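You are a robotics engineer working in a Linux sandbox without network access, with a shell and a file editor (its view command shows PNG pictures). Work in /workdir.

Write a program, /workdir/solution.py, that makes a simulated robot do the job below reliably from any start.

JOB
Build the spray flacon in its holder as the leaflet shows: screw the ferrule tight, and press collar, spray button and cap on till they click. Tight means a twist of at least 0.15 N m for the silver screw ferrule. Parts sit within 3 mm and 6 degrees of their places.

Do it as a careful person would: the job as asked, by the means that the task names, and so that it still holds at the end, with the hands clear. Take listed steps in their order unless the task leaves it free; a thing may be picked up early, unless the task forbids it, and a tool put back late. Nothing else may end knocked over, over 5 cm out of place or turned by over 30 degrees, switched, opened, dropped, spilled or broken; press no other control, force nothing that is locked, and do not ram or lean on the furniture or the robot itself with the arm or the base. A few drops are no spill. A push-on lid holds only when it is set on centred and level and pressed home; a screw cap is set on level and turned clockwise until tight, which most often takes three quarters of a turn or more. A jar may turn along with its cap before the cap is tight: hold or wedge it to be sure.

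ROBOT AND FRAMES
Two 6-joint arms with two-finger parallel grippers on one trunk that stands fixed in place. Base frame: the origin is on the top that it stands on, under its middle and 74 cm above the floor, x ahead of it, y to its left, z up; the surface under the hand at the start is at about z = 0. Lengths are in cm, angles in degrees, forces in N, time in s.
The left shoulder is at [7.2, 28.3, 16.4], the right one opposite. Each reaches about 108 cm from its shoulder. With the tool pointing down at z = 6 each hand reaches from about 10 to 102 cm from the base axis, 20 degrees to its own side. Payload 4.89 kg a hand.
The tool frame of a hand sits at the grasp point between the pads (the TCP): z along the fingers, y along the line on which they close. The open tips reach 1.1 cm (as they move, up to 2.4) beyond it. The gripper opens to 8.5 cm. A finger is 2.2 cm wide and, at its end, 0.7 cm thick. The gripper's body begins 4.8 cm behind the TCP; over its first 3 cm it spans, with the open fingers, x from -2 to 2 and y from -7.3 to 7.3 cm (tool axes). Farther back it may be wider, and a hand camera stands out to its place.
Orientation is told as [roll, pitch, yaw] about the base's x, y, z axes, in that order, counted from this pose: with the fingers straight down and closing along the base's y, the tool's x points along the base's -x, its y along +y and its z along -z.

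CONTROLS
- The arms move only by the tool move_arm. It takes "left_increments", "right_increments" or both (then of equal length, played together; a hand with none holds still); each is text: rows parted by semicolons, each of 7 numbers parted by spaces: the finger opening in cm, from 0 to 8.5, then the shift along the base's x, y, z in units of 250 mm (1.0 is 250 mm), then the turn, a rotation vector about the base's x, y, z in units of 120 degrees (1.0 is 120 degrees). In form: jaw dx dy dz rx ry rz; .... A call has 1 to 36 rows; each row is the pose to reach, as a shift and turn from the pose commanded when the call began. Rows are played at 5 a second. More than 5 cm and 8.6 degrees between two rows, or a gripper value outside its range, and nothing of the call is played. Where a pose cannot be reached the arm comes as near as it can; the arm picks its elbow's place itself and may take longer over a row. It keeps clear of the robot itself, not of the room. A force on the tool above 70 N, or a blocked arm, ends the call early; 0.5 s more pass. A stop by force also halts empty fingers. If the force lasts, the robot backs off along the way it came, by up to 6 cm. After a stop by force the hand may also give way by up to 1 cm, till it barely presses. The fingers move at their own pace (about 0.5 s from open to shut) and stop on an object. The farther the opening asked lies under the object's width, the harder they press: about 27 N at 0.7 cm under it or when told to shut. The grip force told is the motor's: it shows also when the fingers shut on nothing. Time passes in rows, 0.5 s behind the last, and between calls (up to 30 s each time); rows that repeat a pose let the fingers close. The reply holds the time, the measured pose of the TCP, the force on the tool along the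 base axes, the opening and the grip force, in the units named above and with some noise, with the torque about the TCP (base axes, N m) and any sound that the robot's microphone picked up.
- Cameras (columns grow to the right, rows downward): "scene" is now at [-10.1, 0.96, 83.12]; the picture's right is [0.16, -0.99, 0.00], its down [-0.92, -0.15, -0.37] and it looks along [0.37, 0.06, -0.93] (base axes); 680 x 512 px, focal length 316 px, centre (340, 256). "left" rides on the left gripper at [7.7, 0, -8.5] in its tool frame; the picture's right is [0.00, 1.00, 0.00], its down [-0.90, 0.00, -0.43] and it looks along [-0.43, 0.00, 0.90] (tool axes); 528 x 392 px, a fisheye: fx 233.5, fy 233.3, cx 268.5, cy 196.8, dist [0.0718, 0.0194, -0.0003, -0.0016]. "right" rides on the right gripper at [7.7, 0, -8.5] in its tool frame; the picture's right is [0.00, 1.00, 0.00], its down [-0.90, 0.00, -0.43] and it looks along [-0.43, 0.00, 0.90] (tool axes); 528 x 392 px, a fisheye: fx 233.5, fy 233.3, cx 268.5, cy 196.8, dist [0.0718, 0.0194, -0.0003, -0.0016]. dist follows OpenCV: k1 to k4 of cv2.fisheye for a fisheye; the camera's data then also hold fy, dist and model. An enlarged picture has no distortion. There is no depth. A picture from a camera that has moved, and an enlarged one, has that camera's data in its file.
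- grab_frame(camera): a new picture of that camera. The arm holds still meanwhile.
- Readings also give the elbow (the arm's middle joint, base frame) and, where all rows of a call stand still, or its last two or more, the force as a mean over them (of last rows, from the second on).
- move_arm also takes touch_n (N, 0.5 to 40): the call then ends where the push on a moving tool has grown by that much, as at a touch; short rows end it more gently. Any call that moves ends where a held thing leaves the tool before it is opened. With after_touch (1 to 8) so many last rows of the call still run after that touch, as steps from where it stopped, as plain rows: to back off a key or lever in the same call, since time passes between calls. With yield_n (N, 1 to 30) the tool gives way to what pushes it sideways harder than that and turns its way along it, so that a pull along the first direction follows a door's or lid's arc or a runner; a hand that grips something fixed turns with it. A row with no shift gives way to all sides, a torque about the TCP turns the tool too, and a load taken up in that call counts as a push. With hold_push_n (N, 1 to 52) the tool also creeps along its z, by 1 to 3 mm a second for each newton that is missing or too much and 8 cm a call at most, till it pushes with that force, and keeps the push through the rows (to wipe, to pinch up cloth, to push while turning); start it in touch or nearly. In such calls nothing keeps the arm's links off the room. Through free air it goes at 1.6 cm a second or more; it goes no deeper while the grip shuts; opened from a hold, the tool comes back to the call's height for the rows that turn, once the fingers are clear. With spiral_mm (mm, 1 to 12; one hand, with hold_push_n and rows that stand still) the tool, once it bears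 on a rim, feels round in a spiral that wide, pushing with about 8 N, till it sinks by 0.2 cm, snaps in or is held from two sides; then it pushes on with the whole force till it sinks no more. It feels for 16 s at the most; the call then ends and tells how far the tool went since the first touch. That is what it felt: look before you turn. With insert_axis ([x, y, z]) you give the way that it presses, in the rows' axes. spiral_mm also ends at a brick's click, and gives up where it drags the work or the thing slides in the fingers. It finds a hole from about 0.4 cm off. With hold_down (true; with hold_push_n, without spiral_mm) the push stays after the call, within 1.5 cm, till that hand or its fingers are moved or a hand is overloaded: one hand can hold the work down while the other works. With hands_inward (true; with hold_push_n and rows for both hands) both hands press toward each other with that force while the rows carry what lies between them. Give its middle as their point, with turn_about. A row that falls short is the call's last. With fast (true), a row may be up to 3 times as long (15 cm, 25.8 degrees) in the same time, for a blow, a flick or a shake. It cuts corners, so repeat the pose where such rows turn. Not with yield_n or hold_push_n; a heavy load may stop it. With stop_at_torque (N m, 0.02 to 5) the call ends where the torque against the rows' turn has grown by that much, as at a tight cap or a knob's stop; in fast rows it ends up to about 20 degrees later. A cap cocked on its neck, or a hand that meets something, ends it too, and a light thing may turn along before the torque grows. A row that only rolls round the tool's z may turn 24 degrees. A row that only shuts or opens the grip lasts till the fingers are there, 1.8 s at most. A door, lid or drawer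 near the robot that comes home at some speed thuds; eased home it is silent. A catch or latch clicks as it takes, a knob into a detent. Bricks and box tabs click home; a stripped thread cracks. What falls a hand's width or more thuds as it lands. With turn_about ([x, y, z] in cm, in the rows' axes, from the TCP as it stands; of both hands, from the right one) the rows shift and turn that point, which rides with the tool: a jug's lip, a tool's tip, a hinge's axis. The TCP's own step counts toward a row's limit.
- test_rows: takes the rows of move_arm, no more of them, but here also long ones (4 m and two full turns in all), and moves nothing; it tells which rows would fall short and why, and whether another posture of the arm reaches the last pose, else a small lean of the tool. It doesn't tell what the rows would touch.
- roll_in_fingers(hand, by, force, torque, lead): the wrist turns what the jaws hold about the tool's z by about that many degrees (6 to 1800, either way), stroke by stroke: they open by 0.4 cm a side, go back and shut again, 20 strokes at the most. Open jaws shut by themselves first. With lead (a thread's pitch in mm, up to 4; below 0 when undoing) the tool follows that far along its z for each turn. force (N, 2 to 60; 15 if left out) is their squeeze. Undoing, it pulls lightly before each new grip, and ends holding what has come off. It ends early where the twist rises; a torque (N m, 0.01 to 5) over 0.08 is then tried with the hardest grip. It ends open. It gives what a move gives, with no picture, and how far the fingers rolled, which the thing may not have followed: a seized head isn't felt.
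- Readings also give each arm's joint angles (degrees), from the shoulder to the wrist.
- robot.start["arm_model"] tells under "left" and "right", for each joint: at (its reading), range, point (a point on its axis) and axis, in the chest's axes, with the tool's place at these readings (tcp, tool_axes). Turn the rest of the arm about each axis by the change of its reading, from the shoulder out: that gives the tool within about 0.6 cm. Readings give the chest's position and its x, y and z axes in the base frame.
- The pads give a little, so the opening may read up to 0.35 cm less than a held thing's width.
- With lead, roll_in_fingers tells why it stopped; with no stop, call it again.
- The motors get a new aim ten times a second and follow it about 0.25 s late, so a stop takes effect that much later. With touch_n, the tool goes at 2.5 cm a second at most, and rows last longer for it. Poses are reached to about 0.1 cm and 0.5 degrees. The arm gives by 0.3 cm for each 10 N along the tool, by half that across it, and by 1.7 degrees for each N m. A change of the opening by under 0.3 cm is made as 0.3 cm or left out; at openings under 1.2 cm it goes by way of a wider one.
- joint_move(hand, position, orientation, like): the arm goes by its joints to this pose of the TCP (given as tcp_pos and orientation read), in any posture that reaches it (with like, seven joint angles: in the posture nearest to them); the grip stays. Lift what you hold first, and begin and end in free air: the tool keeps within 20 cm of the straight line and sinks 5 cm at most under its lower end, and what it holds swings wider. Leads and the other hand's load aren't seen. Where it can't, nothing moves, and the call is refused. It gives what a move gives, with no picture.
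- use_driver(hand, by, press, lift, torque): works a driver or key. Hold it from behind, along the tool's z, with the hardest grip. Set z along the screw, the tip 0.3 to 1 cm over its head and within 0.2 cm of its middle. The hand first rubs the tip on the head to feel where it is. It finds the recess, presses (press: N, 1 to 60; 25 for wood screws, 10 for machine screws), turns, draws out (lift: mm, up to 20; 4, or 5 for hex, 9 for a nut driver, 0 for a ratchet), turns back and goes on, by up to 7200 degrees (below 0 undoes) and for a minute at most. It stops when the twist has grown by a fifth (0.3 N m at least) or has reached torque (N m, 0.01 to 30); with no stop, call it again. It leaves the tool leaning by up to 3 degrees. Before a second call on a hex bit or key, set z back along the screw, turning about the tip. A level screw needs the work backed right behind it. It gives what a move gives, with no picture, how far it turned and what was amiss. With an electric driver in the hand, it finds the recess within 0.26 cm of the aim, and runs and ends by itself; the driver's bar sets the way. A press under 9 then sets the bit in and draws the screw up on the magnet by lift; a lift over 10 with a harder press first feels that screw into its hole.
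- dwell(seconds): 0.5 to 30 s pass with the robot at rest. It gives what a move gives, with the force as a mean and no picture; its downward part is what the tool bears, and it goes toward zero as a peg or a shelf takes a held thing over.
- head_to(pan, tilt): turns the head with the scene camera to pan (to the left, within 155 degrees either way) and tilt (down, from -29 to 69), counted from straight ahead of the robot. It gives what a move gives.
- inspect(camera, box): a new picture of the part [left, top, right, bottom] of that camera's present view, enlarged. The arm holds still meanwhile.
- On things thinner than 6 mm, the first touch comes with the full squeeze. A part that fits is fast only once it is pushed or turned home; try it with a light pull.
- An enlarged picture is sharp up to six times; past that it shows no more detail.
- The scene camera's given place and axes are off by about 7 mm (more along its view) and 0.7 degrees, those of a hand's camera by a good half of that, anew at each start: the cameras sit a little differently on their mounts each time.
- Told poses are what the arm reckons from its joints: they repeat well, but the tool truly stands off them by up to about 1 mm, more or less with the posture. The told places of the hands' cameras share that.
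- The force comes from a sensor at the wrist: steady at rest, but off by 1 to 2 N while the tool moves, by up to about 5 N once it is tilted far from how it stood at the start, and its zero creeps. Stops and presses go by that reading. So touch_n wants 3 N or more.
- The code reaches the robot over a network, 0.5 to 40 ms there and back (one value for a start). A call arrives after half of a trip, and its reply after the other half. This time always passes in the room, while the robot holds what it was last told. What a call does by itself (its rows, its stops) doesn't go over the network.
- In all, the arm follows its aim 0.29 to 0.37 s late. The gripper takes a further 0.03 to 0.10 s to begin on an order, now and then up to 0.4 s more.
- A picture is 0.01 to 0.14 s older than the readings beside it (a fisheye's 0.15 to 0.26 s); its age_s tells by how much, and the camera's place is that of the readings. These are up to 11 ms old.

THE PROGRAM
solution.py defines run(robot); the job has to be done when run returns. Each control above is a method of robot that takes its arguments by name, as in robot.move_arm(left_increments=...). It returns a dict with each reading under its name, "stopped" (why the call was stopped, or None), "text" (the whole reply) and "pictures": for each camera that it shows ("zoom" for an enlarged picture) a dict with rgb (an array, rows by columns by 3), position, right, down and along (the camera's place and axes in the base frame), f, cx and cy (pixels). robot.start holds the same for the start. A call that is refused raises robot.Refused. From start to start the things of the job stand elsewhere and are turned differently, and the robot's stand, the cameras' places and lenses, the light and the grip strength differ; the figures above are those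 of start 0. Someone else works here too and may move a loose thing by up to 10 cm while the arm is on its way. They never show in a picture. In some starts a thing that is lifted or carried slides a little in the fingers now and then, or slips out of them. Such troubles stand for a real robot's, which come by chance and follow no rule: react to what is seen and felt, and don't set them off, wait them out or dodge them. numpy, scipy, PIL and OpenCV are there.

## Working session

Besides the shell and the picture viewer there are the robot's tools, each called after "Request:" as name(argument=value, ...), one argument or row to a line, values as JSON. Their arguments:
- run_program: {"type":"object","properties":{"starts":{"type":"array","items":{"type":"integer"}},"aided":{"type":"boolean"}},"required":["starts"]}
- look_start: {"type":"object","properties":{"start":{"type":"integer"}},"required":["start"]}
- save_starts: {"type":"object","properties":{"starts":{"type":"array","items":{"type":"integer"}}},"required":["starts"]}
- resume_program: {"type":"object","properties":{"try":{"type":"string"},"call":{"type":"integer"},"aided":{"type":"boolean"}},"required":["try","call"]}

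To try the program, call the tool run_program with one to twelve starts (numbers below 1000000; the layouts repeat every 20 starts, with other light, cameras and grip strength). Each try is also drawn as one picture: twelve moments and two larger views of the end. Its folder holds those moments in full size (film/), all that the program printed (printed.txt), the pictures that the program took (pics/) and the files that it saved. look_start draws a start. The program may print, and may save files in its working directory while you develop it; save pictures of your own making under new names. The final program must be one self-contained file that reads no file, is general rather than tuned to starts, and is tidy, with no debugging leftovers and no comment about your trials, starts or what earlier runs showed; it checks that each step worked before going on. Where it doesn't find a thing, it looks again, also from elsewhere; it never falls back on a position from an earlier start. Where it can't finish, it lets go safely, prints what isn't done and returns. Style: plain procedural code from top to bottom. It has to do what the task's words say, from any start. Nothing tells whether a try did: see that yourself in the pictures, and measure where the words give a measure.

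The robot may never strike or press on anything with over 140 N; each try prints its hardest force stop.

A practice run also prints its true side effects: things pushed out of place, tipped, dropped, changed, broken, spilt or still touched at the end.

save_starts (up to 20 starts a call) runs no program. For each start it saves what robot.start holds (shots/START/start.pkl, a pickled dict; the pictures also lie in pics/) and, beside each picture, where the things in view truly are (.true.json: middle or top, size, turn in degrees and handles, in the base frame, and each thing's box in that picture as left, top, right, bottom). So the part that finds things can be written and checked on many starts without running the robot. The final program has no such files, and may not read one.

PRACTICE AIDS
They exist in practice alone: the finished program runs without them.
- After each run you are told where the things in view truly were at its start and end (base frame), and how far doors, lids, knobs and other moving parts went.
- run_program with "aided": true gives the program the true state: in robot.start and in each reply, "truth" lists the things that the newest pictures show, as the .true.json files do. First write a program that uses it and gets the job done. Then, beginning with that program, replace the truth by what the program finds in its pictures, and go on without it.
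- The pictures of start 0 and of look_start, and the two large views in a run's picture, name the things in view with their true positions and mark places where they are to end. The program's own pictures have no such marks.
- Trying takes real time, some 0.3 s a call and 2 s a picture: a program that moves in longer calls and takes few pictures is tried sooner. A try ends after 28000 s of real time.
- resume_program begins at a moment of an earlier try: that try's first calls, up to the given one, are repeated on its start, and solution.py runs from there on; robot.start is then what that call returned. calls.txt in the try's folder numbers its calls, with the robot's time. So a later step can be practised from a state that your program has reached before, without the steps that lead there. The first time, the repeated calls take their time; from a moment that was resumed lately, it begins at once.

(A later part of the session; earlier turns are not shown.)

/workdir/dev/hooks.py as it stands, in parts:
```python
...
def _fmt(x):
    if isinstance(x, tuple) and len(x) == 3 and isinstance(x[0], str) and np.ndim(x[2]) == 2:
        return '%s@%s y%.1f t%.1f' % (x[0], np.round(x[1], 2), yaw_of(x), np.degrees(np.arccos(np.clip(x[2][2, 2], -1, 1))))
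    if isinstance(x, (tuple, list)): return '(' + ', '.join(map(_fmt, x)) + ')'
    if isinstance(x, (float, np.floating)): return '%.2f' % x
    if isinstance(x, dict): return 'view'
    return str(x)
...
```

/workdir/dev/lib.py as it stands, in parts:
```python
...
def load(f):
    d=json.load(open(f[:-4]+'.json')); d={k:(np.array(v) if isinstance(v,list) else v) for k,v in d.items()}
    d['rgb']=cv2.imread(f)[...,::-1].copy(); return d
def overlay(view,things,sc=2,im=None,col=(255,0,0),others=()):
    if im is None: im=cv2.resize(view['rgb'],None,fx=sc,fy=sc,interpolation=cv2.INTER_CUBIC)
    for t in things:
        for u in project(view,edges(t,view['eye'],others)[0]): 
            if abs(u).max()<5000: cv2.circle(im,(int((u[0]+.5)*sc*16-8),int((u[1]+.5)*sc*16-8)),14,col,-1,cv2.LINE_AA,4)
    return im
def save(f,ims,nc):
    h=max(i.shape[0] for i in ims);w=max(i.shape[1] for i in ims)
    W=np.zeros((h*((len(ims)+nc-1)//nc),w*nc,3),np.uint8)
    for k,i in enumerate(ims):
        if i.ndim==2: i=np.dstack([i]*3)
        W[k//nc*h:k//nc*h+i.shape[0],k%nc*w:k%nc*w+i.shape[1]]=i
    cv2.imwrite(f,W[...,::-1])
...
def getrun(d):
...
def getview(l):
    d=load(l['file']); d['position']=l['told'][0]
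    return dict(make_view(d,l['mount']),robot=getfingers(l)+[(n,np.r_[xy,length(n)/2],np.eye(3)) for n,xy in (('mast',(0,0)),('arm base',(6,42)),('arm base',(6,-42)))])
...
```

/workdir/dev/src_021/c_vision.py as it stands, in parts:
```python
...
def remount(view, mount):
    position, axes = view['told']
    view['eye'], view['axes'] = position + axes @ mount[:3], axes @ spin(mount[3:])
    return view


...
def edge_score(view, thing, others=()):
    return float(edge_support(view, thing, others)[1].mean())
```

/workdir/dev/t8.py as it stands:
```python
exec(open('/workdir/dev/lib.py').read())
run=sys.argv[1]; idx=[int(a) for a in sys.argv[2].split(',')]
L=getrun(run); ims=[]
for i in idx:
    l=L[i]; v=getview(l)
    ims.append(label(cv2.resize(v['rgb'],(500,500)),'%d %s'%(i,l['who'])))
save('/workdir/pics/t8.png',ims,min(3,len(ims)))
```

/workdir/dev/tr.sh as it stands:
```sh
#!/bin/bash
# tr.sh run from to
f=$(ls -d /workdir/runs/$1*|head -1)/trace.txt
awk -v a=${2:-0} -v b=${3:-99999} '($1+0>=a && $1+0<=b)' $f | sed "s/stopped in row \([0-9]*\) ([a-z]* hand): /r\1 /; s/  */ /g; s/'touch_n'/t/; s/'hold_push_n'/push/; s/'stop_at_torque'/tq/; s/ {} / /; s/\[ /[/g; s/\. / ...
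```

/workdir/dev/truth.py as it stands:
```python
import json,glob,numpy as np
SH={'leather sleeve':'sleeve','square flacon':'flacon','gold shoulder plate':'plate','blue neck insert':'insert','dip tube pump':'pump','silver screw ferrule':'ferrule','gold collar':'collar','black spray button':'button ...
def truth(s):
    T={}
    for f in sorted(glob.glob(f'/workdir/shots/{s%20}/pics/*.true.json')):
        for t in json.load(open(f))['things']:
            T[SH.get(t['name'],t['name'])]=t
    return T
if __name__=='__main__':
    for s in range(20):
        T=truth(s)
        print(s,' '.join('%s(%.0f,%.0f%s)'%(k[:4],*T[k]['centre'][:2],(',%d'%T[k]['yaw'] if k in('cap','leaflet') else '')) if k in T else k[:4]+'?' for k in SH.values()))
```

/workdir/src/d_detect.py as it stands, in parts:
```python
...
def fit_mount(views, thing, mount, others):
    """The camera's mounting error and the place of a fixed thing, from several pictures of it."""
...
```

Request:
run_program(
  starts=[53,54,55,56],
  aided=true,
)

```text
start 53: the program ran to its end; ended at 144 s after 76 calls; force stops 0; side effects: none; picture: runs/022_start53/film.png
truly, at the start (base frame, cm): leather sleeve middle [25.6, -20.8, 1.8], turned 110.0 degrees; square flacon middle [23.1, 12.2, 4.5], turned 80.0 degrees; gold shoulder plate middle [10.4, -2.2, 0.6], turned 104.0 degrees; blue neck insert middle [29.4, 16.7, 0.8], turned -93.0 degrees; dip tube pump middle [42.0, 5.5, 5.8], turned -90.0 degrees; silver screw ferrule middle [32.0, -31.2, 1.3], turned 78.0 degrees; gold collar middle [26.2, 2.5, 1.6], turned -133.0 degrees; black spray button middle [25.4, -34.1, 0.7], turned 150.0 degrees; walnut cap middle [25.8, -40.6, 1.9], turned -63.0 degrees; flacon leaflet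 middle [57.8, -0.3, 13.3], turned -91.0 degrees; red hose coupling middle [37.9, 33.5, 0.8], turned -90.0 degrees
truly, at the end (base frame, cm): leather sleeve middle [33.0, -8.5, 2.6], turned 90.0 degrees; square flacon middle [40.0, 14.0, 4.5], turned 60.0 degrees; gold shoulder plate middle [10.4, -2.2, 0.6], turned 104.0 degrees; blue neck insert middle [29.4, 16.7, 0.8], turned -93.0 degrees; dip tube pump middle [42.0, 5.5, 5.8], turned -90.0 degrees; silver screw ferrule middle [32.0, -31.2, 1.3], turned 78.0 degrees; gold collar middle [26.2, 2.5, 1.6], turned -133.0 degrees; black spray button middle [25.4, -34.1, 0.7], turned 150.0 degrees; walnut cap middle [25.8, -40.6, 1.9], turned -63.0 degrees; flacon leaflet middle [57.8, -0.3, 13.3], turned -91.0 degrees; red hose coupling middle [37.9, 33.5, 0.8], turned -90.0 degrees; red hose coupling middle [37.9, 43.5, 0.8], turned -90.0 degrees; blue hose coupling middle [37.9, 51.5, 0.8], turned -90.0 degrees
The flacon has slipped out of the fingers.

start 54: the program ran to its end; ended at 228 s after 114 calls; force stops 0; side effects: none; picture: runs/022_start54/film.png
truly, at the start (base frame, cm): leather sleeve middle [30.8, 33.4, 1.8], turned 13.0 degrees; square flacon middle [38.8, 21.1, 4.5], turned 105.0 degrees; gold shoulder plate middle [30.1, 18.8, 0.6], turned -120.0 degrees; blue neck insert middle [19.0, -1.7, 0.8], turned -50.0 degrees; dip tube pump middle [47.0, 20.5, 5.8], turned -90.0 degrees; silver screw ferrule middle [26.7, 3.8, 1.3], turned -128.0 degrees; gold collar middle [45.6, 2.5, 1.6], turned -123.0 degrees; black spray button middle [34.1, -8.7, 0.7], turned -161.0 degrees; walnut cap middle [45.8, -9.9, 1.9], turned 58.0 degrees; flacon leaflet middle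 [64.4, 13.1, 13.3], turned -86.0 degrees; red hose coupling middle [42.9, 48.5, 0.8], turned -90.0 degrees; red hose coupling middle [42.9, 58.5, 0.8], turned -90.0 degrees; blue hose coupling middle [42.9, 66.5, 0.8], turned -90.0 degrees
truly, at the end (base frame, cm): leather sleeve middle [38.0, 6.5, 2.6], turned 89.0 degrees; square flacon middle [38.0, 6.5, 5.7], turned 88.0 degrees; gold shoulder plate middle [20.3, 9.8, 0.6], turned -29.0 degrees; dip tube pump middle [47.0, 20.5, 5.8], turned -90.0 degrees; silver screw ferrule middle [26.9, 4.1, 1.3], turned -135.0 degrees; gold collar middle [45.6, 2.5, 1.6], turned -123.0 degrees; black spray button middle [34.1, -8.7, 0.7], turned -161.0 degrees; walnut cap middle [45.8, -9.9, 1.9], turned 58.0 degrees; flacon leaflet middle [64.4, 13.1, 13.3], turned -86.0 degrees

start 55: the program ran to its end; ended at 484 s after 253 calls; force stops 0; side effects: none; picture: runs/022_start55/film.png
truly, at the start (base frame, cm): leather sleeve middle [24.4, -14.9, 1.8], turned 128.0 degrees; square flacon middle [38.0, 6.7, 4.5], turned 108.0 degrees; gold shoulder plate middle [49.6, 18.8, 0.6], turned -88.0 degrees; blue neck insert middle [43.6, 17.4, 0.8], turned 96.0 degrees; dip tube pump middle [47.0, 5.5, 5.8], turned -90.0 degrees; silver screw ferrule middle [30.1, -31.1, 1.3], turned 86.0 degrees; gold collar middle [50.7, -23.5, 1.6], turned 46.0 degrees; black spray button middle [17.4, -15.4, 0.7], turned 152.0 degrees; walnut cap middle [42.5, -34.9, 1.9], turned -55.0 degrees; red hose coupling middle [42.9, 33.5, 0.8], turned -90.0 degrees; flacon leaflet middle [65.2, -17.7, 13.3], turned -91.0 degrees; red hose coupling middle [42.9, 43.5, 0.8], turned -90.0 degrees
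truly, at the end (base frame, cm): leather sleeve middle [38.0, -8.5, 2.6], turned 90.0 degrees; square flacon middle [38.1, -8.4, 5.7], turned 89.0 degrees; gold shoulder plate middle [38.0, -8.4, 8.1], turned -91.0 degrees; blue neck insert middle [38.1, -8.4, 10.0], turned 98.0 degrees; dip tube pump middle [38.1, -8.5, 7.7], turned -89.0 degrees; silver screw ferrule middle [38.1, -8.4, 10.4], turned -152.0 degrees; gold collar middle [38.1, -8.4, 10.3], turned 87.0 degrees; black spray button middle [38.1, -8.5, 12.9], turned -89.0 degrees; walnut cap middle [40.1, -26.0, 2.6], turned -59.0 degrees; flacon leaflet middle [65.2, -17.7, 13.3], turned -91.0 degrees
The flacon has slipped out of the fingers.

start 56: the program ran to its end; ended at 393 s after 169 calls; force stops 0; side effects: none; picture: runs/022_start56/film.png
truly, at the start (base frame, cm): leather sleeve middle [26.0, 16.6, 1.8], turned -57.0 degrees; square flacon middle [19.9, 7.9, 4.5], turned 74.0 degrees; gold shoulder plate middle [45.0, 6.8, 0.6], turned -167.0 degrees; blue neck insert middle [42.9, -1.0, 0.8], turned -127.0 degrees; dip tube pump middle [47.0, 0.5, 5.8], turned -90.0 degrees; silver screw ferrule middle [46.8, -28.1, 1.3], turned 163.0 degrees; gold collar middle [40.7, -25.3, 1.6], turned 12.0 degrees; black spray button middle [48.6, -14.9, 0.7], turned 100.0 degrees; walnut cap middle [21.6, -20.5, 1.9], turned 66.0 degrees; flacon leaflet middle [64.7, -11.9, 13.3], turned -90.0 degrees; red hose coupling middle [42.9, 28.5, 0.8], turned -90.0 degrees; red hose coupling middle [42.9, 38.5, 0.8], turned -90.0 degrees
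truly, at the end (base frame, cm): leather sleeve middle [38.0, -13.5, 2.6], turned -90.0 degrees; square flacon middle [38.0, -12.1, 6.6], turned 90.0 degrees; gold shoulder plate middle [45.0, 6.8, 0.6], turned -167.0 degrees; blue neck insert middle [42.9, -1.0, 0.8], turned -127.0 degrees; dip tube pump middle [47.0, 0.5, 5.8], turned -90.0 degrees; silver screw ferrule middle [46.8, -28.1, 1.3], turned 163.0 degrees; gold collar middle [40.7, -25.3, 1.6], turned 12.0 degrees; black spray button middle [48.6, -14.9, 0.7], turned 100.0 degrees; walnut cap middle [21.6, -20.5, 1.9], turned 66.0 degrees; red hose coupling middle [42.9, 28.5, 0.8], turned -90.0 degrees; red hose coupling middle [42.9, 38.5, 0.8], turned -90.0 degrees; blue hose coupling middle [42.9, 46.5, 0.8], turned -90.0 degrees; flacon leaflet middle [75.6, -12.0, 13.3], turned -85.0 degrees
The flacon has slipped out of the fingers.
Stopped: the flacon cannot be made out.
Not mounted: flacon, plate, insert, pump, ferrule, collar, button, cap. ['flacon'] ['flacon'] real 641 cpu 157
```

```bash
cd /workdir && sed -i "s/and np.ndim(x\[2\]) == 2:/and isinstance(x[2], np.ndarray) and x[2].ndim == 2:/" dev/hooks.py && grep -n "DROP" runs/022*/trace.txt | cut -c1-150; dev/tr.sh 022_start54 150 230 190 | grep -v "mv " | head -50; echo; dev/tr.sh 022_start56 100 190 190 | grep -v "mv " | head -50
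```

```text
runs/022_start53/trace.txt:90: 109.4 DROP flacon@[29.71 -1.68 10.32] y87.1 t0.4
runs/022_start54/trace.txt:131: 159.1 DROP plate@[34.01 12.71 12.28] y74.2 t0.2
runs/022_start55/trace.txt:89: 108.1 DROP flacon@[38.05  6.71 10.3 ] y108.1 t0.0
runs/022_start55/trace.txt:220: 229.8 DROP ferrule@[ 35.27 -16.68  15.68] y125.1 t0.3
runs/022_start55/trace.txt:352: 409.9 DROP button@[35.3  -9.37 15.08] y164.1 t0.1
runs/022_start56/trace.txt:90: 112.5 DROP flacon@[ 37.77 -13.4   10.29] y90.2 t0.4
 150.9 look #21 approach ('gold shoulder plate', [30.1, 18.8, 0.6], 0)
 150.9 sight (view, plate) -> (0.72, plate@[30.09 18.89 0.6] y59.0 t0.0)
 150.9 leaning (plate@[30.09 18.89 0.6] y59.0 t0.0) -> False
 154.6 look #22 between_fingers
 154.6 refine between_fingers 0.62 plate@[30.05 18.93 0.6] y59.8 t0.0 d [0 -0 0]
 154.6 between_fingers (plate@[30.09 18.89 0.6] y59.0 t0.0) -> plate@[30.05 18.93 0.6] y59.8 t0.0
 157.4 pick_up (plate) -> True
 159.1 DROP plate@[34.01 12.71 12.28] y74.2 t0.2
 162.1 put_on (plate) -> False
 166.0 look #23 overviews
 166.0 best_sighting ((view), plate) -> plate@[27.89 2.75 0.6] y165.0 t0.0
 166.0 search_for (plate) -> None
 166.0 choose_grasp (plate@[27.89 2.75 0.6] y165.0 t0.0) -> ([27.89 2.75 2.49 -15.03 0], 3.88)
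 170.9 look #24 approach ('gold shoulder plate', [27.7, 3.2, 1.8], 28)
 170.9 likeliest_rest (view, plate@[27.89 2.75 0.6] y165.0 t0.0, (holder@[37.9 6.6 1.18] y90.1 t0.0, cap@[45.8 -9.8 1.93] y-119.9 t90.0, collar@[45.58 2.37 1.55] y0.0 t0.0, insert@[18.97 -1.
 170.9 best_sighting ((view), plate) -> plate@[28.41 3.03 0.6] y160.0 t0.0
 170.9 likeliest_rest (view, plate@[28.41 3.03 0.6] y160.0 t0.0, (holder@[37.9 6.6 1.18] y90.1 t0.0, cap@[45.8 -9.8 1.93] y-119.9 t90.0, collar@[45.58 2.37 1.55] y0.0 t0.0, insert@[18.97 -1.
 170.9 sight (view, plate) -> (0.38, plate@[28.74 3.75 0.6] y70.4 t0.0)
 184.2 look #25 approach ('gold shoulder plate', [27.7, 3.2, 1.8], 28)
 184.2 likeliest_rest (view, plate@[27.89 2.75 0.6] y165.0 t0.0, (holder@[37.9 6.6 1.18] y90.1 t0.0, cap@[45.8 -9.8 1.93] y-119.9 t90.0, collar@[45.58 2.37 1.55] y0.0 t0.0, insert@[18.97 -1.
 184.2 sight (view, plate) -> (0.45, plate@[27.64 3.69 0.6] y151.3 t0.0)
 184.2 choose_grasp (plate@[27.64 3.69 0.6] y151.3 t0.0) -> ([27.64 3.69 2.49 -28.73 0], 3.88)
 192.0 look #26 approach ('gold shoulder plate', [27.7, 3.2, 1.8], 28)
 192.0 likeliest_rest (view, plate@[27.64 3.69 0.6] y151.3 t0.0, (holder@[37.9 6.6 1.18] y90.1 t0.0, cap@[45.8 -9.8 1.93] y-119.9 t90.0, collar@[45.58 2.37 1.55] y0.0 t0.0, insert@[18.97 -1.
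 192.0 best_sighting ((view), plate) -> plate@[28.46 3.03 0.6] y157.4 t0.0
 192.0 likeliest_rest (view, plate@[28.46 3.03 0.6] y157.4 t0.0, (holder@[37.9 6.6 1.18] y90.1 t0.0, cap@[45.8 -9.8 1.93] y-119.9 t90.0, collar@[45.58 2.37 1.55] y0.0 t0.0, insert@[18.97 -1.
 192.0 sight (view, plate) -> (0.30, plate@[27.86 2.7 1.94] y160.6 t90.0)
 204.9 look #27 approach ('gold shoulder plate', [27.7, 3.2, 1.8], 28)
 204.9 likeliest_rest (view, plate@[27.64 3.69 0.6] y151.3 t0.0, (holder@[37.9 6.6 1.18] y90.1 t0.0, cap@[45.8 -9.8 1.93] y-119.9 t90.0, collar@[45.58 2.37 1.55] y0.0 t0.0, insert@[18.97 -1.
 204.9 sight (view, plate) -> (0.49, plate@[27.77 3.75 0.6] y150.3 t0.0)
 204.9 leaning (plate@[27.77 3.75 0.6] y150.3 t0.0) -> True
 218.1 look #28 between_fingers
 218.1 refine between_fingers 0.19 plate@[27.69 3.55 0.6] y156.0 t0.0 d [0.01 0.01 0]
 218.1 between_fingers (plate@[27.77 3.75 0.6] y150.3 t0.0) -> None

 102.0 look #16 approach ('square flacon', [19.9, 7.9, 4.5], 0)
 102.0 sight (view, flacon) -> (0.47, flacon@[19.94 8 4.5] y76.1 t0.0)
 102.0 leaning (flacon@[19.94 8 4.5] y76.1 t0.0) -> False
 107.1 look #17 between_fingers
 107.1 refine between_fingers 0.33 flacon@[20.03 8.17 4.5] y78.8 t0.0 d [0.01 -0.04 0]
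 107.1 between_fingers (flacon@[19.94 8 4.5] y76.1 t0.0) -> flacon@[20.03 8.17 4.5] y78.8 t0.0
 110.1 pick_up (flacon) -> True
 112.5 DROP flacon@[37.77 -13.4 10.29] y90.2 t0.4
 115.7 put_on (flacon) -> False
 115.7 choose_grasp (flacon@[37.85 -13.4 5.7] y90.2 t0.0) -> ([37.85 -13.4 8.01 -89.79 0], 3.20)
 117.4 look #18 approach ('leather sleeve', [38.0, -13.5, 2.6], 0)
 117.4 sight (view, flacon) -> (0.00, flacon@[37.99 -12.99 5.7] y90.6 t0.0)
 122.4 look #19 approach ('leather sleeve', [38.0, -13.5, 2.6], 0)
 122.4 sight (view, flacon) -> (0.00, flacon@[37.5 -13.36 6.9] y90.3 t0.0)
 122.4 unreachable left [37.85 -13.4 15.7 -209.79 0]
 126.0 look #20 overviews
 126.0 best_sighting ((view), flacon) -> flacon@[56.25 7.87 2.4] y123.9 t90.0
 126.0 search_for (flacon) -> None
 126.0 choose_grasp (flacon@[56.25 7.87 2.4] y123.9 t90.0) -> ([56.37 7.7 3.51 -56.07 0], 3.20)
 131.6 look #21 approach ('gold shoulder plate', [45.0, 6.8, 0.6], 0)
 131.6 likeliest_rest (view, flacon@[56.25 7.87 2.4] y123.9 t90.0, (holder@[37.8 -13.27 1.18] y90.1 t0.0, cap@[21.55 -20.57 1.93] y67.7 t90.0, plate@[44.98 6.73 0.6] y12.8 t0.0, collar@[40.6
 131.6 best_sighting ((view), flacon) -> None
 131.6 sight (view, flacon) -> (0.26, flacon@[57.79 6.8 1.6] y-0.2 t90.0)
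 140.7 look #22 approach ('gold shoulder plate', [45.0, 6.8, 0.6], 0)
 140.7 likeliest_rest (view, flacon@[56.25 7.87 2.4] y123.9 t90.0, (holder@[37.8 -13.27 1.18] y90.1 t0.0, cap@[21.55 -20.57 1.93] y67.7 t90.0, plate@[44.98 6.73 0.6] y12.8 t0.0, collar@[40.6
 140.7 best_sighting ((view), flacon) -> None
 140.7 sight (view, flacon) -> (0.15, flacon@[57.58 6.84 2.4] y2.7 t90.0)
 140.7 unreachable left [56.37 7.7 10.3 -176.07 0]
 140.7 choose_grasp (flacon@[57.79 6.8 1.6] y-0.2 t90.0) -> ([57.58 6.8 2.51 -0.2 0], 4.80)
 149.2 look #23 approach ('dip tube pump', [47.0, 0.5, 5.8], 0)
 149.2 likeliest_rest (view, flacon@[57.79 6.8 1.6] y-0.2 t90.0, (holder@[37.8 -13.27 1.18] y90.1 t0.0, cap@[21.55 -20.57 1.93] y67.7 t90.0, plate@[44.98 6.73 0.6] y12.8 t0.0, collar@[40.63 
 149.2 best_sighting ((view), flacon) -> None
 149.2 sight (view, flacon) -> (0.11, flacon@[59.71 6.88 2.4] y2.8 t90.0)
 159.1 look #24 approach ('dip tube pump', [47.0, 0.5, 5.8], 0)
 159.1 likeliest_rest (view, flacon@[57.79 6.8 1.6] y-0.2 t90.0, (holder@[37.8 -13.27 1.18] y90.1 t0.0, cap@[21.55 -20.57 1.93] y67.7 t90.0, plate@[44.98 6.73 0.6] y12.8 t0.0, collar@[40.63 
 159.1 best_sighting ((view), flacon) -> None
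 159.1 sight (view, flacon) -> (0.14, flacon@[60.07 3.48 2.4] y85.7 t90.0)
 159.1 unreachable left [57.58 6.8 8.7 -120.2 0]
 168.3 look #25 overviews
 168.3 best_sighting ((view), flacon) -> None
 172.3 look #26 overviews
 172.3 best_sighting ((view), flacon) -> None
 176.4 look #27 overviews
 176.4 best_sighting ((view), flacon) -> None
 180.6 look #28 overviews
 180.6 best_sighting ((view), flacon) -> None
 186.2 look #29 overviews
 186.2 best_sighting ((view), flacon) -> flacon@[55.38 -24.46 2.4] y-127.6 t90.0
 186.2 search_for (flacon) -> None
```

```bash
cd /workdir && grep -h calibrated runs/02[02]*/trace.txt | cut -c1-130; python - <<'E'
import pickle
L=pickle.load(open('runs/022_start56/log.pkl','rb'))['log']
last=None
for i,l in enumerate(L):
    t=[(x['centre'],x['yaw']) for x in l['truth'] or [] if 'leaflet' in x['name']]
    if t and t!=last: print(i,l['t'],t,l['tool'][0].round(1)); last=t
E
python dev/t8.py 022_start56 16,17,18,19,20,21
```

```text
  32.5 calibrated right [ 0.54 -0.07 -0.23 -0.25  0.2   0.36] holder@[37.94 11.42  1.18] y89.9 t0.0
  72.4 calibrated left [ 0.23 -0.04  0.14  0.24  0.24 -0.06] holder@[37.83 11.5   1.18] y90.2 t0.0
  34.5 calibrated right [-0.04 -0.05 -0.24  0.25 -0.12 -0.27] holder@[23.07 -8.54  1.18] y90.2 t0.0
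  74.2 calibrated left [-0.33  0.   -0.32  0.21 -0.04 -0.25] holder@[23.02 -8.58  1.18] y89.9 t0.0
  31.8 calibrated right [0.04 0.25 0.01 0.28 0.38 0.37] holder@[37.9   1.45  1.18] y90.2 t0.0
  73.5 calibrated left [-0.39  0.09 -0.36 -0.01 -0.17  0.34] holder@[38.02  1.42  1.18] y90.1 t0.0
  31.9 calibrated right [ 0.29  0.23 -0.34  0.17  0.02 -0.06] holder@[37.97  1.47  1.18] y90.3 t0.0
  70.0 calibrated left [-0.16  0.22 -0.01  0.3  -0.15 -0.15] holder@[37.97  1.53  1.18] y90.2 t0.0
  32.3 calibrated right [ 0.16  0.41  1.08 -0.17  0.34 -0.44] holder@[38.03 11.59  1.18] y89.9 t0.0
  72.6 calibrated left [-0.15 -0.32 -0.42  0.08  0.15  0.16] holder@[38.   11.48  1.18] y90.1 t0.0
  35.4 calibrated right [ 0.23 -0.15  0.22  0.38 -0.04 -0.18] holder@[32.97 -8.53  1.18] y90.1 t0.0
  76.8 calibrated left [ 0.44 -0.09  0.67  0.65  0.11  0.29] holder@[33.02 -8.49  1.18] y90.1 t0.0
  35.6 calibrated right [ 0.24 -0.14  0.21  0.4  -0.09  0.04] holder@[32.99 -8.51  1.18] y89.8 t0.0
  76.7 calibrated left [ 0.44 -0.08  0.66  0.66  0.1   0.44] holder@[33.03 -8.5   1.18] y89.9 t0.0
  32.9 calibrated right [-0.04  0.01  0.14  0.12  0.47  0.06] holder@[37.94  6.49  1.18] y90.0 t0.0
  73.5 calibrated left [-0.1   0.29 -0.36  0.04 -0.32  0.45] holder@[37.9   6.6   1.18] y90.1 t0.0
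  35.1 calibrated right [ 0.15  0.43  0.31  0.15  0.02 -0.07] holder@[37.93 -8.53  1.18] y90.0 t0.0
  76.3 calibrated left [-0.17 -0.22 -0.07  0.05 -0.18  0.24] holder@[38.02 -8.51  1.18] y90.1 t0.0
  34.6 calibrated right [-0.06 -0.3  -0.33 -0.09  0.07  0.31] holder@[ 38.03 -13.54   1.18] y90.0 t0.0
  75.2 calibrated left [ 0.22 -0.08 -0.58  0.23 -0.35 -0.37] holder@[ 37.8  -13.27   1.18] y90.1 t0.0
0 9.3 [([64.7, -11.9, 13.3], -90.0)] [ 46. -18.  36.]
23 149.2 [([65.0, -12.0, 13.3], -91.0)] [57.6  6.8  8.7]
24 159.1 [([66.3, -11.7, 13.3], -94.0)] [57.6  6.8  8.7]
25 168.3 [([66.4, -11.7, 13.3], -94.0)] [57.6  6.8 28. ]
36 243.8 [([68.3, -11.8, 13.3], -90.0)] [ 58.5 -28.    8.8]
40 287.4 [([73.1, -12.5, 13.3], -78.0)] [ 68.6 -29.8  10.4]
45 331.2 [([75.3, -12.5, 13.3], -84.0)] [63.8  3.5  8.8]
47 352.2 [([75.6, -12.0, 13.3], -85.0)] [69.7  9.8 10.3]
```

View /workdir/pics/t8.png

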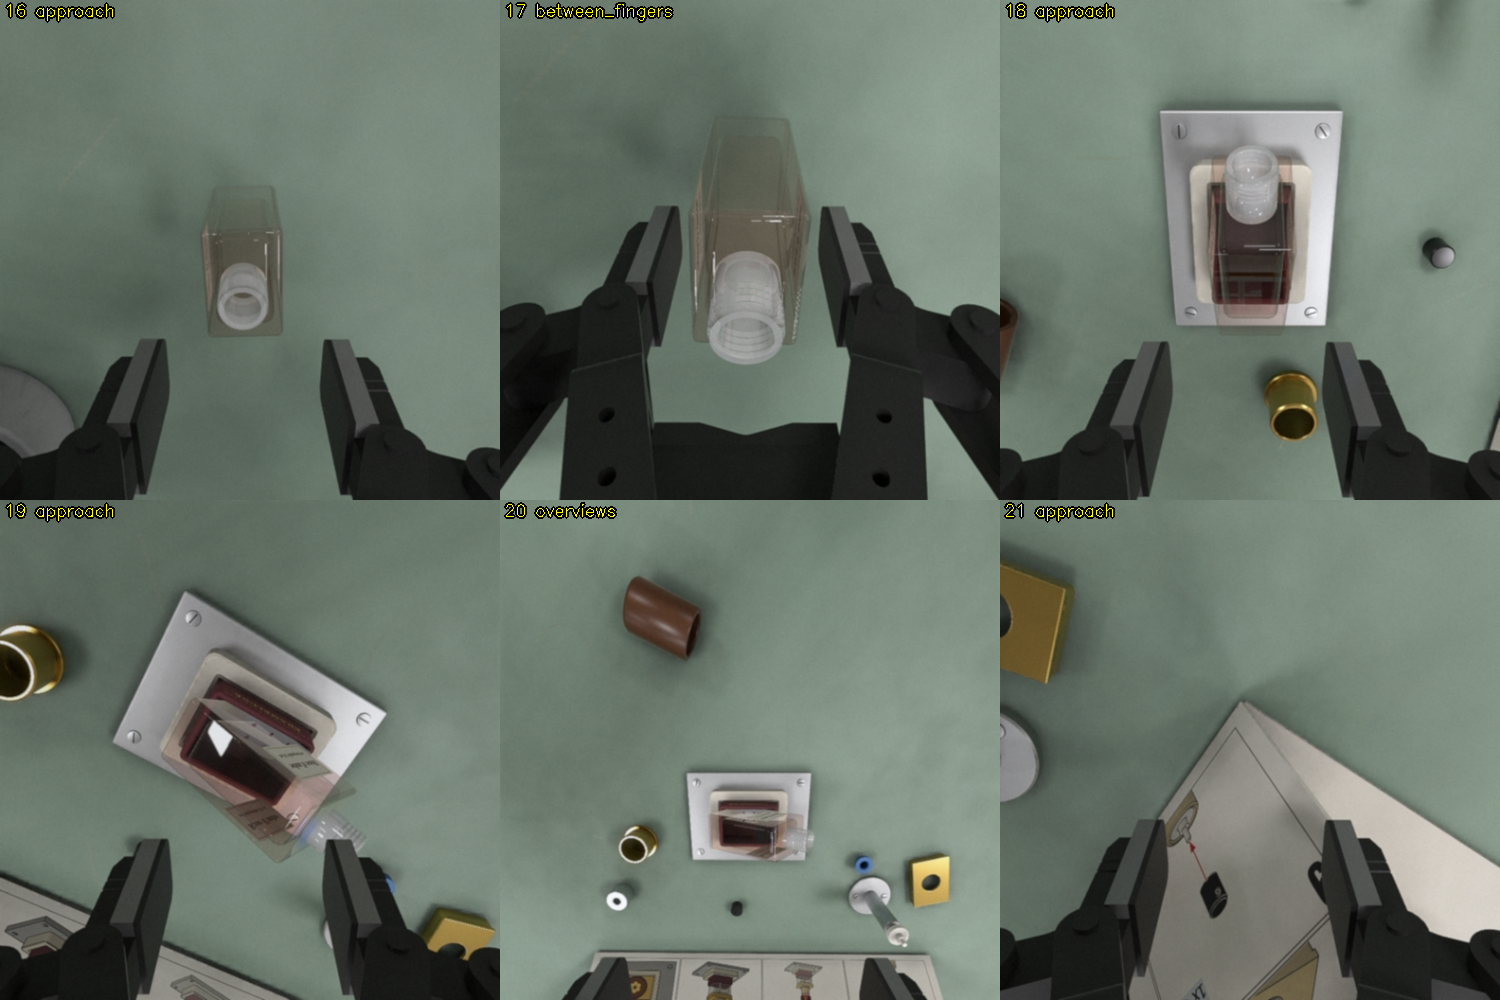

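```bash
cd /workdir && cat dev/t17.py; dev/tr.sh 022_start56 50 100 170 | grep -v "refine \(fit\|rough\)" | cut -c1-170 | head -48; python dev/t10.py 022_start56:8:holder 022_start56:9:holder 022_start56:10:holder 022_start56:11:holder 2>&1 | tail -3; cat dev/t10.py
```

```text
exec(open('/workdir/dev/lib.py').read())
for run in sys.argv[1].split(','):
    L=getrun(run); C=[l for l in L if l['who']=='calibrate']
    for k in (0,4):
        G=C[k:k+4]
        if len(G)<4: continue
        V=[remount(getview(l),np.zeros(6)) for l in G]; t0=time.time()
        s,m,h=fit_mount(V,G[0]['things']['holder'],np.zeros(6),[t for n,t in G[0]['things'].items() if n!='holder'])
        print(run,G[0]['hand'],'%.2f'%s,np.round(m,2),h[1][:2],'%.1f'%yaw_of(h),'%.1fs'%(time.time()-t0))
 54.2 mv r [-19.95 -86.77 40 -135 0] [-19.96, -86.67, 39.98] [0.1, 0.1, -135.0] F [0.4, 0.0, 0.6] T -0.01 w 8.53 0.0 
 58.9 mv l [42.5 41.12 40 20 0] [42.49, 41.07, 40.0] [0.1, -0.2, 19.8] F [-0.3, -0.2, 0.8] T 0.01 w 8.53 0.1 
 64.0 mv l [36.03 -18.54 15 0 0] [36.08, -18.54, 14.95] [-0.1, 0.0, -0.1] F [0.0, 0.1, 1.0] T 0.02 w 8.53 0.0 
 64.0 look #8 calibrate
 65.8 mv l [36.03 -8.54 15 -0 0] [35.96, -8.52, 15.01] [-0.1, 0.0, -0.1] F [0.0, -0.4, 0.0] T 0.0 w 8.53 0.1 
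 65.8 look #9 calibrate
 69.4 mv l [38.03 -13.54 15 90 0] [38.01, -13.53, 14.98] [0.1, -0.1, 90.0] F [0.1, 0.1, 0.1] T -0.01 w 8.53 0.0 
 69.4 look #10 calibrate
 75.2 mv l [38.03 -13.54 15 -90 0] [38.0, -13.53, 14.96] [0.2, -0.1, -89.9] F [-0.3, -0.4, -0.1] T 0.0 w 8.53 0.1 
 75.2 look #11 calibrate
 75.2 calibrated left [0.22 -0.08 -0.58 0.23 -0.35 -0.37] holder@[37.8 -13.27 1.18] y90.1 t0.0
 75.2 choose_grasp (sleeve@[25.97 16.52 1.77] y123.3 t0.0) -> ([25.97 16.52 4.14 -56.65 0], 3.90)
 80.4 mv l [25.97 16.52 9.05 -56.65 0] [25.94, 16.5, 9.05] [0.0, 0.1, -56.6] F [-0.5, 0.3, 0.3] T 0.01 w 5.31 0.0 
 80.4 look #12 approach ('leather sleeve', [26.0, 16.6, 1.8], 0)
 80.4 sight (view, sleeve) -> (0.68, sleeve@[25.99 16.55 1.77] y122.4 t0.0)
 80.4 leaning (sleeve@[25.99 16.55 1.77] y122.4 t0.0) -> False
 82.2 mv l [25.99 16.55 6.39 -57.58 0] [25.96, 16.54, 6.45] [0.0, 0.0, -57.7] F [-0.1, -0.5, 0.3] T 0.01 w 5.31 0.0 
 84.3 mv l [25.99 16.55 4.14 -57.58 0] {t: 6} [26.0, 16.56, 4.13] [0.0, 0.0, -57.7] F [0.1, -0.2, 0.8] T 0.01 w 5.31 0.0 
 84.3 look #13 between_fingers
 84.3 refine between_fingers 0.53 sleeve@[26.02 16.73 1.77] y123.6 t0.0 d [0.03 0.01 0]
 84.3 between_fingers (sleeve@[25.99 16.55 1.77] y122.4 t0.0) -> sleeve@[26.02 16.73 1.77] y123.6 t0.0
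 85.8 mv l {'jaw': 0} [26.0, 16.55, 4.16] [0.0, 0.0, -57.7] F [0.3, -0.1, 0.6] T 0.02 w 3.92 27.6 
 86.7 mv l [25.99 16.55 5.64 -57.58 0] [26.01, 16.57, 5.63] [0.0, 0.0, -57.7] F [-0.1, -0.6, -0.3] T -0.02 w 3.92 28.0 
 86.7 pick_up (sleeve) -> True
 89.7 mv l [37.8 -13.41 8.01 -91.18 0] [37.82, -13.46, 8.03] [0.2, -0.1, -91.0] F [0.0, 0.1, 0.3] T -0.01 w 3.92 27.7 
 89.7 look #14 measure_in_hand
 89.7 in hand sleeve@[37.83 -13.32 5.4] y89.4 t0.2 d [0 -0 -0.24] dyaw -0.9 above 2.83 [([37.9, -13.4, 5.7], 0)]
 91.3 mv l [37.8 -13.41 8.01 -90.27 0] [37.83, -13.46, 8.02] [0.2, -0.1, -90.1] F [0.0, 0.5, 0.2] T 0.0 w 3.92 27.7 
 93.7 mv l [37.8 -13.41 4.59 -90.27 0] {t: 5} STOP [37.88, -13.47, 6.14] [0.3, -0.4, -90.3] F [0.8, -3.5, -1.4] T -0.07 w 3.92 27.6 ['r9 TOUCH; ']
 95.6 mv l [37.8 -13.41 4.6 -90.27 0] {t: 9} STOP [37.9, -13.5, 4.9] [0.0, -0.1, -90.3] F [2.6, -3.0, 3.3] T -0.03 w 3.92 28.1 
 95.6 sink (sleeve) -> True
 95.6 find_seat (sleeve, -90.27) -> True
 95.6 put_on (sleeve) -> True
 97.3 mv l {'jaw': 5.3} [37.91, -13.5, 4.9] [0.0, -0.1, -90.3] F [-0.3, -0.1, 0.5] T 0.02 w 5.28 0.0 
 98.6 mv l [37.8 -13.41 9.4 -90.27 0] [37.79, -13.4, 9.23] [0.0, -0.1, -90.3] F [-0.6, 0.1, -0.7] T -0.02 w 5.28 0.2 
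 98.6 look #15 check_seat
 98.6 refine check_seat 0.53 sleeve@[37.85 -13.4 2.58] y90.2 t0.0 d [0.01 -0.02 0]
 98.6 check_seat (sleeve) -> True
 98.6 choose_grasp (flacon@[19.98 7.84 4.5] y71.4 t0.0) -> ([19.98 7.84 6.81 -108.58 0], 3.20)
022_start56:9:holder 0.4539005321744324 [ 38.025 -13.539   1.175] [ 38.012 -13.538   1.175] 90.86559709303104 []
022_start56:10:holder 0.37895346708361755 [ 38.025 -13.539   1.175] [ 38.066 -13.417   1.175] 90.70828647532788 []
022_start56:11:holder 0.4295557497416041 [ 38.025 -13.539   1.175] [ 38.006 -13.569   1.175] 90.08964732640183 []
exec(open('/workdir/dev/lib.py').read())
ims=[]
for a in sys.argv[1:]:
    run,i,name=a.split(':'); l=getrun(run)[int(i)]; v=getview(l); 
    th=inhand(l) if l['held'] and l['held'][0]==name else l['things'][name]
    oth=[t for n,t in l['things'].items() if n!=name]+getfingers(l)
    s,t=refine(v,th,flat_freedom(th),oth); print(a,s,th[1],t[1],yaw_of(t),[(x['name'],x['centre']) for x in l['truth'] or [] if name in x['name']])
    im=overlay(v,[t],sc=700/v['rgb'].shape[0],others=oth)
    ims.append(label(im,a))
save('/workdir/pics/t10.png',ims,min(2,len(ims)))
```

```bash
cd /workdir && cat > dev/t28.py <<'E'
exec(open('/workdir/dev/lib.py').read())
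run,k=sys.argv[1],int(sys.argv[2])
L=getrun(run); G=[l for l in L if l['who']=='calibrate'][k:k+4]
V=[remount(getview(l),np.zeros(6)) for l in G]; oth=[t for n,t in G[0]['things'].items() if n!='holder']
s,m,h=fit_mount(V,G[0]['things']['holder'],np.zeros(6),oth); print(s,m,h[1],[edge_score(v,h,oth) for v in V])
save('/workdir/pics/t28.png',[overlay(v,[h],sc=750/v['rgb'].shape[0],others=oth) for v in V],2)
E
python dev/t28.py 022_start56 4
```

```text
0.540377802692782 [ 0.223 -0.082 -0.579  0.233 -0.349 -0.371] [ 37.802 -13.27    1.175] [0.4563296840618335, 0.6535551258343225, 0.5925035537976975, 0.45912284707727447]
```

View /workdir/pics/t28.png

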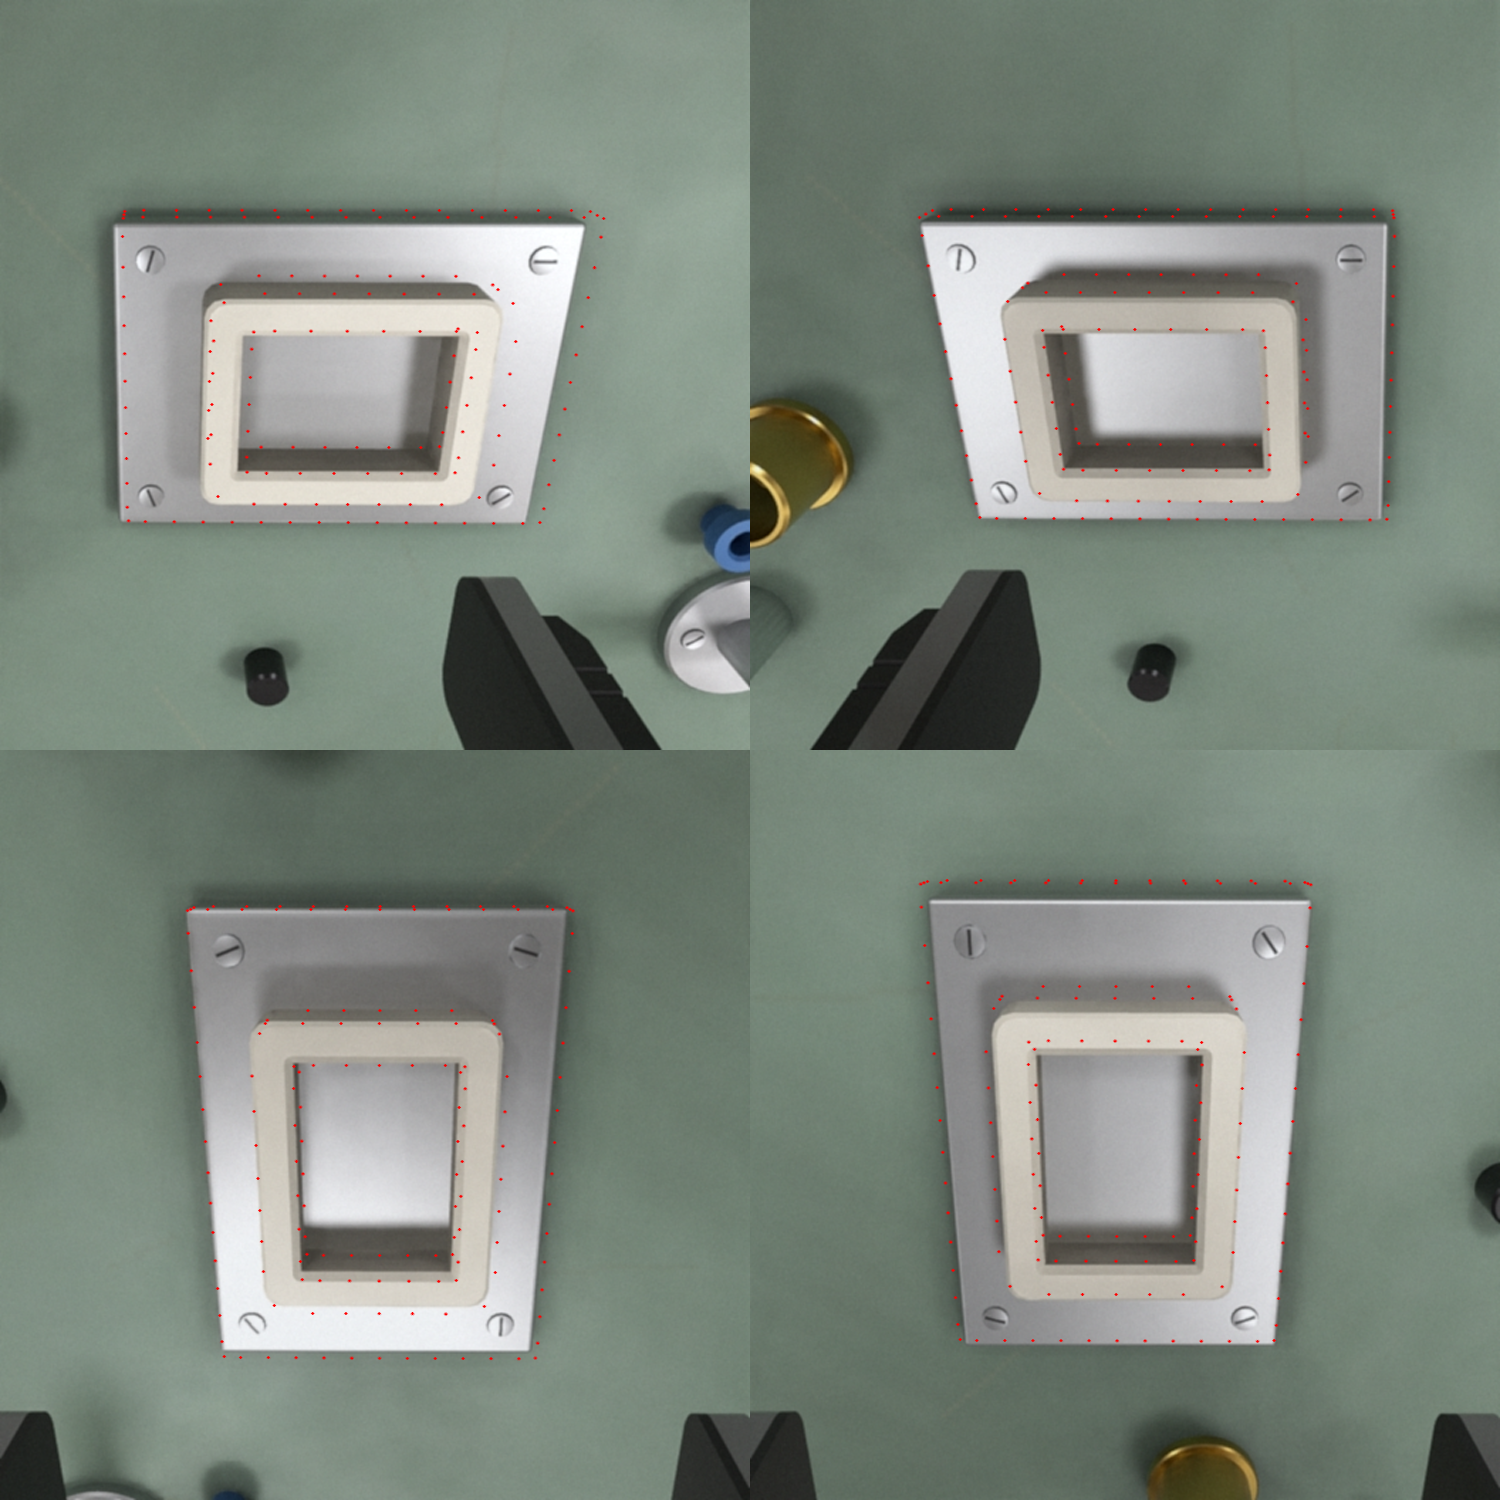

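```bash
cd /workdir && cat > dev/t29.py <<'E'
exec(open('/workdir/dev/lib.py').read())
from multiprocessing import Pool
def work(a):
    run,k=a
    G=[l for l in getrun(run) if l['who']=='calibrate'][k:k+4]
    if len(G)<4: return ''
    T=[t['centre'] for l in getrun(run) for t in l['truth'] or [] if 'sleeve' in t['name'] and t['centre'][2]==2.6]
    oth=[t for n,t in G[0]['things'].items() if n!='holder']; out=[]
    for z in (-.7,0,.7):
        m0=np.array([0,0,z,0,0,0.]); V=[remount(getview(l),m0) for l in G]
        s,m,h=fit_mount(V,G[0]['things']['holder'],m0,oth); out.append('%.2f z%5.2f %6.2f %6.2f'%(s,m[2],*h[1][:2]))
    return '%s %s '%(run[-2:],G[0]['hand'][0])+' | '.join(out)
R=[d.split('/')[-1] for p in ('019','020','021','022') for d in sorted(glob.glob(f'/workdir/runs/{p}_*'))]
print('\n'.join(Pool(2).map(work,[(r,k) for r in R for k in (0,4)])))
E
time python dev/t29.py
```

```text
42 r 0.83 z-0.25  28.06  -3.51 | 0.82 z-0.24  28.06  -3.51 | 0.64 z 0.01  28.05  -3.52
42 l 0.80 z-0.08  28.01  -3.55 | 0.80 z-0.08  28.01  -3.55 | 0.75 z-0.04  28.04  -3.51
43 r 0.81 z-0.03  27.95   6.55 | 0.81 z-0.03  27.95   6.55 | 0.60 z 0.27  27.89   6.59
43 l 0.83 z 0.20  27.91   6.51 | 0.82 z 0.20  27.91   6.51 | 0.83 z 0.19  27.91   6.51
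44 r 0.81 z 0.29  27.97  -3.45 | 0.81 z 0.29  27.97  -3.45 | 0.81 z 0.29  27.97  -3.45
44 l 0.81 z-0.04  28.09  -3.57 | 0.81 z-0.04  28.09  -3.57 | 0.81 z-0.04  28.09  -3.57
45 r 0.79 z-1.01  22.95   1.50 | 0.79 z-1.01  22.95   1.50 | 0.44 z 0.15  23.03   1.60
45 l 0.80 z 0.19  23.00   1.50 | 0.80 z 0.18  23.00   1.50 | 0.80 z 0.18  23.01   1.50
46 r 0.83 z-0.73  38.02  -3.53 | 0.83 z-0.73  38.02  -3.53 | 0.83 z-0.73  38.02  -3.53
46 l 0.84 z-0.84  38.04  -3.53 | 0.84 z-0.83  38.04  -3.53 | 0.84 z-0.83  38.04  -3.53
47 r 0.81 z-0.49  37.98   1.50 | 0.81 z-0.50  37.98   1.50 | 0.58 z 0.09  37.91   1.49
47 l 0.81 z-0.25  37.96   1.56 | 0.81 z-0.26  37.96   1.56 | 0.58 z 0.12  37.87   1.65
48 r 0.80 z-0.22  37.94  11.42 | 0.80 z-0.23  37.94  11.42 | 0.61 z 0.23  37.88  11.43
48 l 0.80 z 0.15  37.83  11.50 | 0.80 z 0.14  37.83  11.50 | 0.80 z 0.15  37.83  11.50
49 r 0.78 z-0.24  23.07  -8.54 | 0.78 z-0.24  23.07  -8.54 | 0.58 z 0.28  23.00  -8.54
49 l 0.80 z-0.32  23.02  -8.58 | 0.80 z-0.32  23.02  -8.58 | 0.59 z-0.01  22.95  -8.50
50 r 0.80 z 0.01  37.90   1.45 | 0.80 z 0.01  37.90   1.45 | 0.59 z 0.34  37.89   1.45
50 l 0.79 z-0.36  38.02   1.42 | 0.79 z-0.36  38.02   1.42 | 0.66 z-0.23  38.06   1.49
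51 r 0.82 z-0.33  37.97   1.47 | 0.82 z-0.34  37.97   1.47 | 0.55 z 0.32  37.88   1.45
51 l 0.81 z-0.01  37.97   1.53 | 0.81 z-0.01  37.97   1.53 | 0.73 z 0.03  37.97   1.57
52 r 0.39 z-0.25  38.07  11.87 | 0.80 z 1.08  38.03  11.59 | 0.80 z 1.08  38.03  11.59
52 l 0.79 z-0.42  38.01  11.48 | 0.79 z-0.42  38.00  11.48 | 0.58 z-0.04  37.92  11.59
53 r 0.79 z 0.22  32.98  -8.53 | 0.79 z 0.22  32.97  -8.53 | 0.79 z 0.22  32.97  -8.53
53 l 0.37 z-0.22  33.02  -8.58 | 0.79 z 0.67  33.02  -8.49 | 0.79 z 0.67  33.02  -8.49
60 r 0.80 z-0.38  32.94   6.47 | 0.80 z-0.38  32.94   6.47 | 0.57 z 0.17  33.02   6.45
60 l 0.71 z 0.26  32.98   6.43 | 0.71 z 0.26  32.98   6.43 | 0.71 z 0.26  32.98   6.42
66 r 0.82 z 0.01  37.96  -3.47 | 0.82 z 0.01  37.96  -3.47 | 0.82 z 0.01  37.96  -3.47
66 l 0.80 z 0.38  38.06  -3.54 | 0.81 z 0.37  38.06  -3.54 | 0.81 z 0.37  38.06  -3.54
67 r 0.82 z 0.10  38.09   1.47 | 0.82 z 0.09  38.09   1.47 | 0.63 z 0.35  38.02   1.54
67 l 0.80 z 0.26  38.07   1.46 | 0.80 z 0.26  38.07   1.46 | 0.80 z 0.26  38.07   1.46
68 r 0.81 z 0.19  37.93  11.52 | 0.81 z 0.19  37.93  11.52 | 0.81 z 0.19  37.93  11.52
68 l 0.82 z-0.07  38.02  11.49 | 0.82 z-0.07  38.02  11.49 | 0.82 z-0.07  38.02  11.48
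70 r 0.79 z 0.60  38.04   1.52 | 0.80 z 0.63  38.05   1.52 | 0.81 z 0.63  38.05   1.52
70 l 0.81 z 0.16  37.99   1.52 | 0.81 z 0.16  37.99   1.52 | 0.81 z 0.16  37.99   1.52
72 r 0.80 z-0.72  38.03  11.45 | 0.80 z-0.72  38.03  11.45 | 0.48 z-0.04  38.05  11.42
72 l 0.81 z-0.18  37.97  11.59 | 0.81 z-0.17  37.97  11.59 | 0.81 z-0.17  37.98  11.59
53 r 0.79 z 0.21  32.99  -8.51 | 0.79 z 0.21  32.99  -8.51 | 0.79 z 0.21  32.99  -8.52
53 l 0.40 z-0.29  33.13  -8.50 | 0.80 z 0.66  33.03  -8.50 | 0.80 z 0.66  33.03  -8.50
54 r 0.82 z 0.14  37.94   6.49 | 0.82 z 0.14  37.94   6.49 | 0.82 z 0.14  37.94   6.48
54 l 0.81 z-0.76  38.00   6.50 | 0.59 z-0.36  37.90   6.60 | 0.55 z-0.14  38.09   6.50
55 r 0.76 z 0.31  37.93  -8.53 | 0.76 z 0.31  37.93  -8.53 | 0.75 z 0.31  37.93  -8.53
55 l 0.78 z-0.07  38.02  -8.51 | 0.78 z-0.07  38.02  -8.51 | 0.78 z-0.07  38.02  -8.51
56 r 0.82 z-0.32  38.03 -13.54 | 0.82 z-0.33  38.03 -13.54 | 0.57 z 0.24  37.94 -13.55
56 l 0.79 z-1.14  37.88 -13.46 | 0.54 z-0.58  37.80 -13.27 | 0.62 z-0.93  37.89 -13.39
real	1m26.711s
user	2m34.116s
sys	0m1.880s
```

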